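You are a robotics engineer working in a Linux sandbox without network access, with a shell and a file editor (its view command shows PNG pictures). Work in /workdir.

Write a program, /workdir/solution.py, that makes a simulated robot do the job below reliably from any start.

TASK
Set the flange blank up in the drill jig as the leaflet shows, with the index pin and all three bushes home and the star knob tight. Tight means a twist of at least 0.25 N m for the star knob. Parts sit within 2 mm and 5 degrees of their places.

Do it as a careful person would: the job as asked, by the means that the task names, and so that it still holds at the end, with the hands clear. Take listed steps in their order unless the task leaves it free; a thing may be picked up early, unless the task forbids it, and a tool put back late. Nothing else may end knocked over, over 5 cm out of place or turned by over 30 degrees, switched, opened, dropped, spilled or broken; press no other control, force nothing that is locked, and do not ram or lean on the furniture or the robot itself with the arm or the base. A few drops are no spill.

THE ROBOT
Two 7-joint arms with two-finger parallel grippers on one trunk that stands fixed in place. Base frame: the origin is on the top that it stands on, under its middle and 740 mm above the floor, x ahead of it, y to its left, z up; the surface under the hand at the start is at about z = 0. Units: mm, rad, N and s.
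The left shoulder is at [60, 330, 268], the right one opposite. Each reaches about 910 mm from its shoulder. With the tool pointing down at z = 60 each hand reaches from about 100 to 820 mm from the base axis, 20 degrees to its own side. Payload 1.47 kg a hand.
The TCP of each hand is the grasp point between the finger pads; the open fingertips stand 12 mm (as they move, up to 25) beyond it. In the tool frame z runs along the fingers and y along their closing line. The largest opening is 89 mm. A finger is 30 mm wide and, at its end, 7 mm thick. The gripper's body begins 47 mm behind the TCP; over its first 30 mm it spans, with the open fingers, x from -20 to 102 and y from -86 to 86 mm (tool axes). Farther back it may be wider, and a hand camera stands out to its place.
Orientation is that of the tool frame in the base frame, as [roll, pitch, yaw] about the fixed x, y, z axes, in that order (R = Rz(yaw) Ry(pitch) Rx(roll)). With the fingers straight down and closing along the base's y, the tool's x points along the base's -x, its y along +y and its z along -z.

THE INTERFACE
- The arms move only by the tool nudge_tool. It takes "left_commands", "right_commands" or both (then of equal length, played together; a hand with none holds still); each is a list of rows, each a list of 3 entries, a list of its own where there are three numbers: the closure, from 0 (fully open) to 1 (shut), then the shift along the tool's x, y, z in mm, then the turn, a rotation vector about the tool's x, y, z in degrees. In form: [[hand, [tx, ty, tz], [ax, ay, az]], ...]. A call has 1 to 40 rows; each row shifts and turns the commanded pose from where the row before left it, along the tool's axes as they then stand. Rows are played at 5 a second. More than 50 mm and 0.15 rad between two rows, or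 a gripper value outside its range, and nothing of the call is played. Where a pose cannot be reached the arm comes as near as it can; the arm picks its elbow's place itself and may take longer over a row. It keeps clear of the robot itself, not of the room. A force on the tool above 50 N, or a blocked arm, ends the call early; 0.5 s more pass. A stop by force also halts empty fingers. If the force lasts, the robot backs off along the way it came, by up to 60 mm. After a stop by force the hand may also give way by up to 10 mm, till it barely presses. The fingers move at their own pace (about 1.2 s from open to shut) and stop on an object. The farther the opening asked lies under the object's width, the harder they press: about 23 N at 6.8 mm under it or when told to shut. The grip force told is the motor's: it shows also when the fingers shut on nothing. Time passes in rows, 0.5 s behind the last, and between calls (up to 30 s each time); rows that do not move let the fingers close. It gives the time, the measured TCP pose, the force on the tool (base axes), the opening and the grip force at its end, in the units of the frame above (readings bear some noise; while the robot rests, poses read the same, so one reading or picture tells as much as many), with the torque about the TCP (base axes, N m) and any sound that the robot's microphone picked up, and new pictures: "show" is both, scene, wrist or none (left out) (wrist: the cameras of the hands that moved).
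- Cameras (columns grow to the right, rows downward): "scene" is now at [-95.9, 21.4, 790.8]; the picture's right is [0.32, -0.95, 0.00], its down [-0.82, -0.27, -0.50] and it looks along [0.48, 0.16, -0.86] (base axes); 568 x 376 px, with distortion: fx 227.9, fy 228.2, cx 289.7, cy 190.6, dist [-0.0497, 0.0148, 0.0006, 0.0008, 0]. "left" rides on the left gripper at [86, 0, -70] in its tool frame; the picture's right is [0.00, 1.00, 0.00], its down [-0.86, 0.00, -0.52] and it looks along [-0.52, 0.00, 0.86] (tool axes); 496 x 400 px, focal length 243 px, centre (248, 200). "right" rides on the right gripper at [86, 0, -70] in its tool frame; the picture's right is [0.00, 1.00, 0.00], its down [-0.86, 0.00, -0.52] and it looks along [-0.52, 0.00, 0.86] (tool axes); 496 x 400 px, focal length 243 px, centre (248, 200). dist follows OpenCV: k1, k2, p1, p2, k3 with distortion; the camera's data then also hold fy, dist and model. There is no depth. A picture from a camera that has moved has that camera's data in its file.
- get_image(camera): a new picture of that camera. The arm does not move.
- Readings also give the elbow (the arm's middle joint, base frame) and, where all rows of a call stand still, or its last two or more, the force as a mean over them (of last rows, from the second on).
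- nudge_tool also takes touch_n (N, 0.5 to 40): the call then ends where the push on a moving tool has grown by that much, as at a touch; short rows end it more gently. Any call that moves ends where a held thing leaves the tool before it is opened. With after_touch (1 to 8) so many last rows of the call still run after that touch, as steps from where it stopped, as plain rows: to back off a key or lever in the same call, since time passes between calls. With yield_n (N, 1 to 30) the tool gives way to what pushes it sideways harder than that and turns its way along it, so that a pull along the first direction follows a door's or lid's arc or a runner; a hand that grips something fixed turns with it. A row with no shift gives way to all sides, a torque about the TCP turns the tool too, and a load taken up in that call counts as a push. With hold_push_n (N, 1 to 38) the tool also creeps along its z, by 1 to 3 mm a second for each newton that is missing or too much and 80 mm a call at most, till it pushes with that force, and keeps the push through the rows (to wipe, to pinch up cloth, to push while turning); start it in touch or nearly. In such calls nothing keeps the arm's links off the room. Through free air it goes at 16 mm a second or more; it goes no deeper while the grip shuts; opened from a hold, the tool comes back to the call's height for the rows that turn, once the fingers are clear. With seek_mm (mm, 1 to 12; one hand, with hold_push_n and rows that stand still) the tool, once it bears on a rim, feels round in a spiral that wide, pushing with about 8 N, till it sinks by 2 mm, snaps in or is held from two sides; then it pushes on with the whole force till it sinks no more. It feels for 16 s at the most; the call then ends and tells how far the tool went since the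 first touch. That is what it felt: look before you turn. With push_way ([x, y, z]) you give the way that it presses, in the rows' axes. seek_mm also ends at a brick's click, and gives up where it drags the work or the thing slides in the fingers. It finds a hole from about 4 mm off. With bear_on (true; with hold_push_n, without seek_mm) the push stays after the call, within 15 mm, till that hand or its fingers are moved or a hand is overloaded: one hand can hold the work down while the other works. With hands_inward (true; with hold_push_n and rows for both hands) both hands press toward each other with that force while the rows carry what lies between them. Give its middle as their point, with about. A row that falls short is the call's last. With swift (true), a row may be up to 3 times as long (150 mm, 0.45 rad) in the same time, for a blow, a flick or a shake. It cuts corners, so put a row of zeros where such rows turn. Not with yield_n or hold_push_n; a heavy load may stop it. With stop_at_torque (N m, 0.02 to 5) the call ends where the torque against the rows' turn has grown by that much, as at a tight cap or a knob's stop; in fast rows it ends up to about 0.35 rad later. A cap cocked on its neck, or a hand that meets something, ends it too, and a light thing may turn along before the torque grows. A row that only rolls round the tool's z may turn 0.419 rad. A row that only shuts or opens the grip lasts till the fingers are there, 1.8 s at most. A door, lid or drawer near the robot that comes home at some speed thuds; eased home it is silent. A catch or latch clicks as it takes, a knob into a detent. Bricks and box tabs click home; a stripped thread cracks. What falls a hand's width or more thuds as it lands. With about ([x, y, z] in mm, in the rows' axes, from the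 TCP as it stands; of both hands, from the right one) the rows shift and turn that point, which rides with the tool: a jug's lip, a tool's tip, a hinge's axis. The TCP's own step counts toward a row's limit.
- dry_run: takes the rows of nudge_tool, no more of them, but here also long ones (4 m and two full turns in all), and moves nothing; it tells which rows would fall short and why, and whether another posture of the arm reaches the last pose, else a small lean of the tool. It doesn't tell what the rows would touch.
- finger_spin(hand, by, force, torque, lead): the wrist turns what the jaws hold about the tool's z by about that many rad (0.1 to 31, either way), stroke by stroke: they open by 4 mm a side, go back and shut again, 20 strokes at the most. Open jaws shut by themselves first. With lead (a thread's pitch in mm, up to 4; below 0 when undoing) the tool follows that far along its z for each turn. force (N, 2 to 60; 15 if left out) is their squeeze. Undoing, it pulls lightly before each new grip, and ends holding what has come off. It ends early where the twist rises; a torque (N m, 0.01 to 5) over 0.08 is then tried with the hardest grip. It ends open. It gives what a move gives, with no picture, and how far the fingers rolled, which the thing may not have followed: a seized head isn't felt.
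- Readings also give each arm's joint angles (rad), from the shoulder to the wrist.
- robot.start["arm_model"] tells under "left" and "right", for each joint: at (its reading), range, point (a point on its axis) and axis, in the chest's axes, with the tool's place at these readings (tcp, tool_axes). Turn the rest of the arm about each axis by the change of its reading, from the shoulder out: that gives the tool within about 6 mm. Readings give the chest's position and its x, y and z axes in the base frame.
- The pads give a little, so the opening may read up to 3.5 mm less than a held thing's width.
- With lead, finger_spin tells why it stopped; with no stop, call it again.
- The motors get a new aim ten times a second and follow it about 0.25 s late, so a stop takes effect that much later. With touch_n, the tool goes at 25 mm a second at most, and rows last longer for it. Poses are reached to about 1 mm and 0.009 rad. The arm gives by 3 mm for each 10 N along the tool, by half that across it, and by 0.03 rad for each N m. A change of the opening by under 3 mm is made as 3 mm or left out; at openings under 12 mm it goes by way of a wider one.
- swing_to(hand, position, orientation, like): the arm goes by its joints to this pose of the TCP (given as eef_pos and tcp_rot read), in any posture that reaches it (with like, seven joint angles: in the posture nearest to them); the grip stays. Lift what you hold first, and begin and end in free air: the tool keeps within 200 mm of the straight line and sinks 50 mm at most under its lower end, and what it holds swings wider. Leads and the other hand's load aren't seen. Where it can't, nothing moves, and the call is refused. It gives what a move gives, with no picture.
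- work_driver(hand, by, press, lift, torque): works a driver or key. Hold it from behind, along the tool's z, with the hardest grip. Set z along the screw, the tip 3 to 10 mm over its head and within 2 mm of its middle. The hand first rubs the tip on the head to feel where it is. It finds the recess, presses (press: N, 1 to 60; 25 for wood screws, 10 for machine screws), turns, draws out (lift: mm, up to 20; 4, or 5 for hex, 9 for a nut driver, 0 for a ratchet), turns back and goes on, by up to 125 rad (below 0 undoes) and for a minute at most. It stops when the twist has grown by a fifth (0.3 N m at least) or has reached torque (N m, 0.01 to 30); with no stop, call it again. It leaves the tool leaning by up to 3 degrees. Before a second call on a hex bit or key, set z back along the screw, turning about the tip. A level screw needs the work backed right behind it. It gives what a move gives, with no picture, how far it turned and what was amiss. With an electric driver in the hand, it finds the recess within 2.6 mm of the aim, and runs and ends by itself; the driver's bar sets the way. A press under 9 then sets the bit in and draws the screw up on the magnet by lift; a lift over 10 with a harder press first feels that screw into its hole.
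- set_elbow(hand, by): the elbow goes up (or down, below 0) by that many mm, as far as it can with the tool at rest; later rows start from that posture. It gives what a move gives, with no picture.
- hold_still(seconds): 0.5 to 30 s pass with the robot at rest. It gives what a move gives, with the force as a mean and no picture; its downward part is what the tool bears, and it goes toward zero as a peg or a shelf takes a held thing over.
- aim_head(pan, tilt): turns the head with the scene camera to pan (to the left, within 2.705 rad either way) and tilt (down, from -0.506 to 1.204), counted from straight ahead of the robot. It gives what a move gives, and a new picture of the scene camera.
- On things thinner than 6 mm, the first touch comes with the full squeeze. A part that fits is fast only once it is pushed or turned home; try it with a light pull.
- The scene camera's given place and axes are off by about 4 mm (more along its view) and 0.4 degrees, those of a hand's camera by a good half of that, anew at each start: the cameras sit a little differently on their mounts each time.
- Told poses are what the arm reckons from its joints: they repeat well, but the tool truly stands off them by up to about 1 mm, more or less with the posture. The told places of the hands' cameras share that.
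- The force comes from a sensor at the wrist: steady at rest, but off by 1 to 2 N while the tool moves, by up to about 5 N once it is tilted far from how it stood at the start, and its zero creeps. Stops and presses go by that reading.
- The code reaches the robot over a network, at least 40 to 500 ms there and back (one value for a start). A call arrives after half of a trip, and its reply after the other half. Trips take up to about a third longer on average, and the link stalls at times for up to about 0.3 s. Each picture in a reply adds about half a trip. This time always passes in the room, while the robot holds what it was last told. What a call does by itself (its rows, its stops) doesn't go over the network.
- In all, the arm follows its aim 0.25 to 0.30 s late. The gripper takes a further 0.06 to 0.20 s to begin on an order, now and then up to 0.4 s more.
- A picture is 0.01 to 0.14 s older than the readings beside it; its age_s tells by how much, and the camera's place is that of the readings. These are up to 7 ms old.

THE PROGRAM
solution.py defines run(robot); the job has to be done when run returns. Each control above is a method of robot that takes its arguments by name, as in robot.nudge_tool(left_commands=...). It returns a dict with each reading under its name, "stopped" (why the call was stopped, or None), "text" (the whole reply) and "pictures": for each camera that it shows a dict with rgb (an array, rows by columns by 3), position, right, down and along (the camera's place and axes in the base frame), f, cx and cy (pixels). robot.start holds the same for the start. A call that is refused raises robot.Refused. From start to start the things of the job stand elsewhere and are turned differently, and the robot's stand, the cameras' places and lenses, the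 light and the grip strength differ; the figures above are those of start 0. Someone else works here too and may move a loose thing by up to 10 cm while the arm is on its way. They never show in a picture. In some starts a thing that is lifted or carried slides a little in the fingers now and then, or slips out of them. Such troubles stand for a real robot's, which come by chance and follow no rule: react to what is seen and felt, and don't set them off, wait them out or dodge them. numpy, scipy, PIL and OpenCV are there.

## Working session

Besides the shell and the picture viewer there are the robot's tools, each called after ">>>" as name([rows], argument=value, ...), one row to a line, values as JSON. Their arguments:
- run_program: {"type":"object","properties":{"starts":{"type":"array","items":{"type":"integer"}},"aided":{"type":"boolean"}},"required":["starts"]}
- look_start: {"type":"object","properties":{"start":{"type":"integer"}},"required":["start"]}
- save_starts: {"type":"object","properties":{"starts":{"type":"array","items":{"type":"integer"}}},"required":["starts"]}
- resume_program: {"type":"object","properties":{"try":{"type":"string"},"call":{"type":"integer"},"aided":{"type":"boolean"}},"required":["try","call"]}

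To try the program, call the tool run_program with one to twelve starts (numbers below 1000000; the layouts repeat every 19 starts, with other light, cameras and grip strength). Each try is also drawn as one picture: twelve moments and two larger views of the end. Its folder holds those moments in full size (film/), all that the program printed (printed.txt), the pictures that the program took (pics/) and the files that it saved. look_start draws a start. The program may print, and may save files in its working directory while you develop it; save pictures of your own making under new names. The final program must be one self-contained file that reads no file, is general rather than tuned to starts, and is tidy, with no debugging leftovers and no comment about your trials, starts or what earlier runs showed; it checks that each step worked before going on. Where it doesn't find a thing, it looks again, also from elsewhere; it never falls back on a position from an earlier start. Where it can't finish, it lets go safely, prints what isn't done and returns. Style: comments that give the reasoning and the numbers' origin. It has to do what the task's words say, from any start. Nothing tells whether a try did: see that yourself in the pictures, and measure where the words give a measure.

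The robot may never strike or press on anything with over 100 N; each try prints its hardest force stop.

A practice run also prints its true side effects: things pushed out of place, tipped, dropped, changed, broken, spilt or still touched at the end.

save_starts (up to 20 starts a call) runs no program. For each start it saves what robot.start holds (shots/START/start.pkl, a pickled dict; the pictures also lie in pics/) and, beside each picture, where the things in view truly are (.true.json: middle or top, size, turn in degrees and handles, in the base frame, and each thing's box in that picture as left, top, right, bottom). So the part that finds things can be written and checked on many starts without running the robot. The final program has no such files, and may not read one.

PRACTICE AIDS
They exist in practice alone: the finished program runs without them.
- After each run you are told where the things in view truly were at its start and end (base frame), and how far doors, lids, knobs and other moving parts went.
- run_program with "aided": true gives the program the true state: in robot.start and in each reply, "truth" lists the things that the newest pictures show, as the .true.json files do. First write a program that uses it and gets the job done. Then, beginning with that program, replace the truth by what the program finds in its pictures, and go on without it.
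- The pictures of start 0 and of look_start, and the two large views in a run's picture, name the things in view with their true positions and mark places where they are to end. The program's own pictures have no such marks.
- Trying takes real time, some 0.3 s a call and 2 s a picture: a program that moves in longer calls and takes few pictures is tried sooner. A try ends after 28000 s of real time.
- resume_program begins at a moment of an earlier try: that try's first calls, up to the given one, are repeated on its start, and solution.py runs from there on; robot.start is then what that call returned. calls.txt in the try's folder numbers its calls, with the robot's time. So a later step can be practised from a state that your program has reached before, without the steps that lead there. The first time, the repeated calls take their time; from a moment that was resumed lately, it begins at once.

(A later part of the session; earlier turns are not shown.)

View /tmp/ends.png

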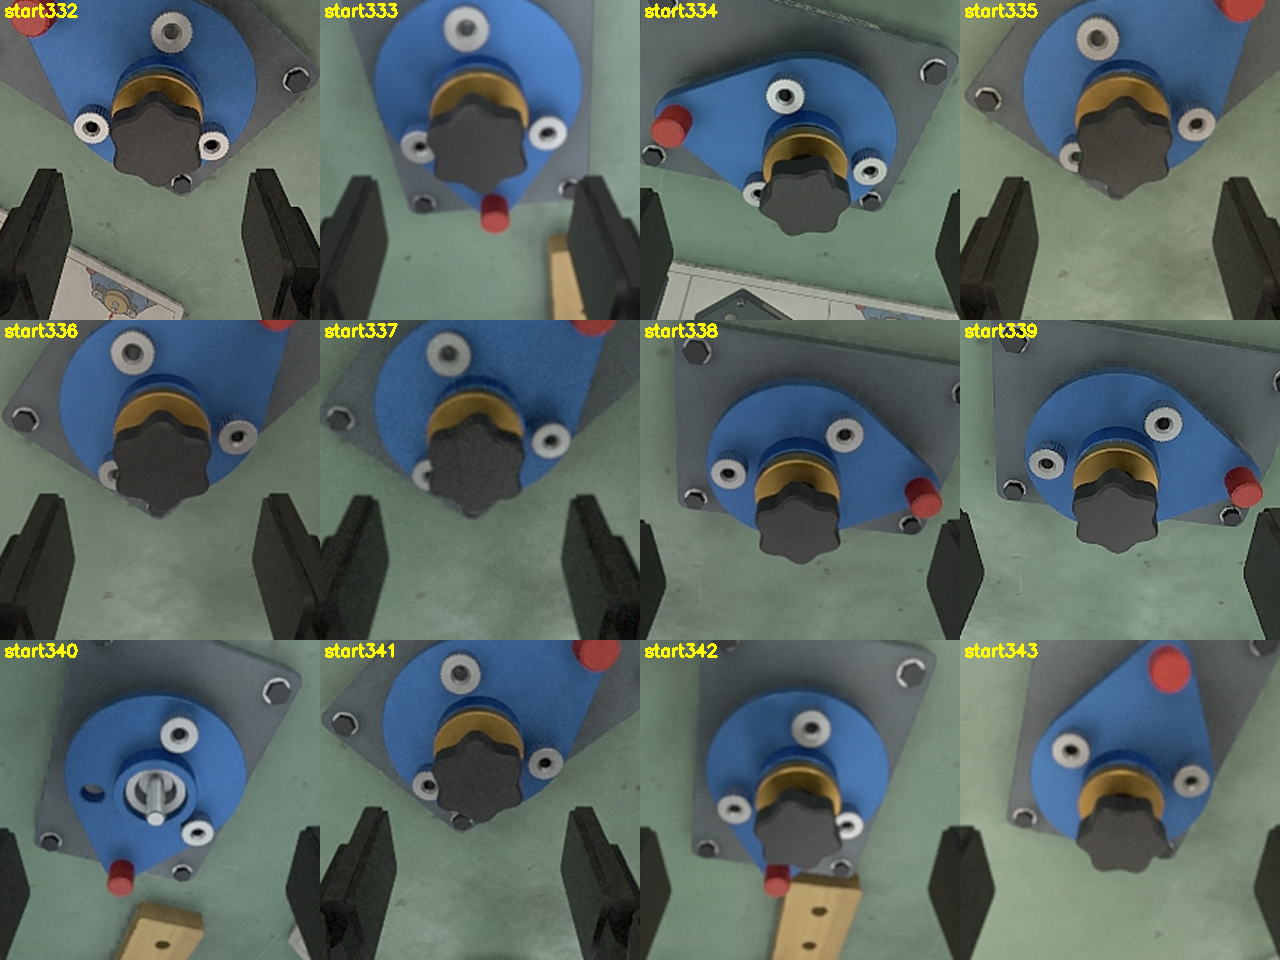

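View /workdir/runs/051_start340/film.png

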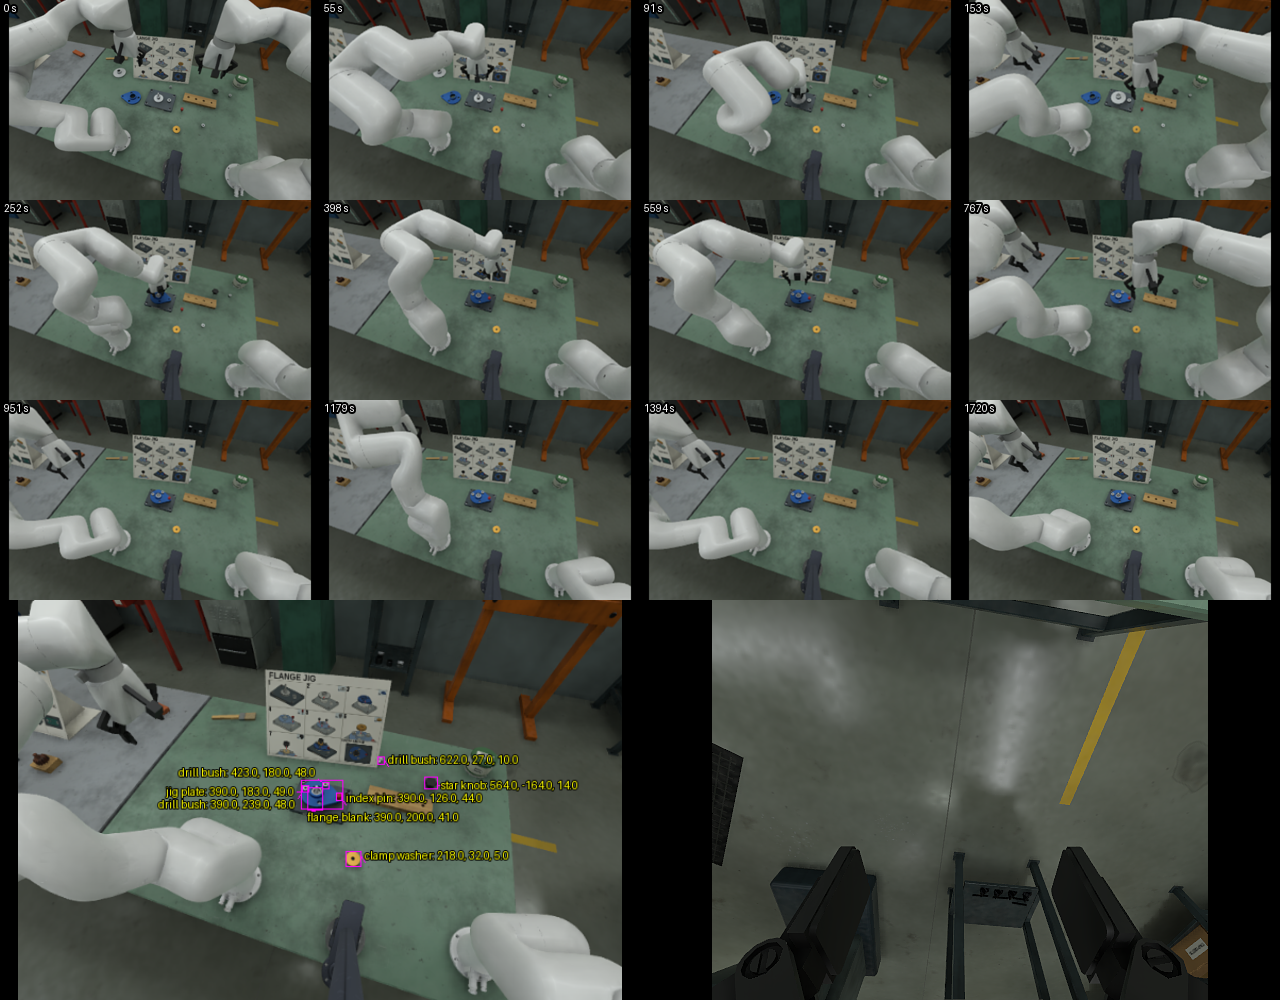

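```bash
cd /workdir; python3 - <<'EOF'
import glob,cv2,numpy as np
rows=[]
for s in (338,339):
    ps=sorted(glob.glob(f'runs/051_start{s}/pics/*_left.png')+glob.glob(f'runs/051_start{s}/pics/*_right.png'))[-4:]
    ims=[cv2.resize(cv2.imread(p)[60:330,113:383],(320,320),interpolation=cv2.INTER_CUBIC) for p in ps]
    for im in ims: cv2.putText(im,str(s),(4,16),0,.55,(0,255,255),2)
    rows.append(np.hstack(ims))
cv2.imwrite('/tmp/a.png',np.vstack(rows))
EOF
echo "tries with slips: $(grep -l slipped runs/05[01]_*/printed.txt | wc -l); slips: $(cat runs/05[01]_*/printed.txt | grep -c slipped); done: $(grep -l 'knob is tight' runs/05[01]_*/printed.txt | wc -l)"; cmp solution.py runs/051_start343/solution.py && cmp solution.py runs/050_start320/solution.py && echo "solution.py is the tested file"
```

```text
tries with slips: 11; slips: 20; done: 23
solution.py is the tested file
```

View /tmp/a.png

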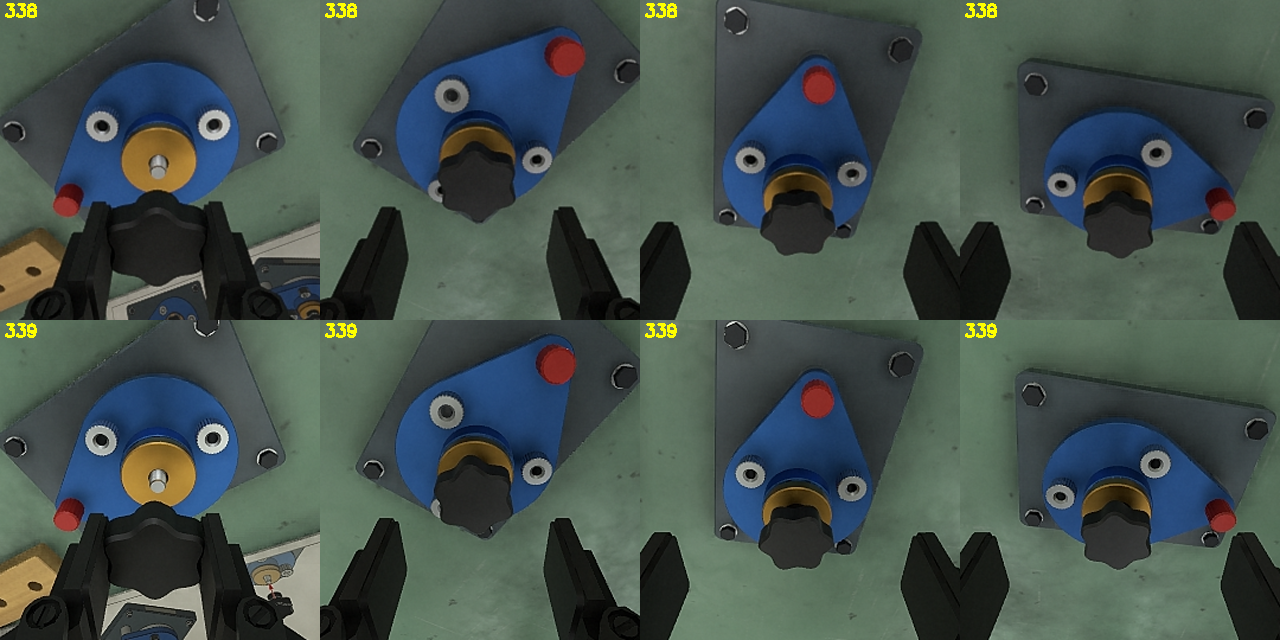

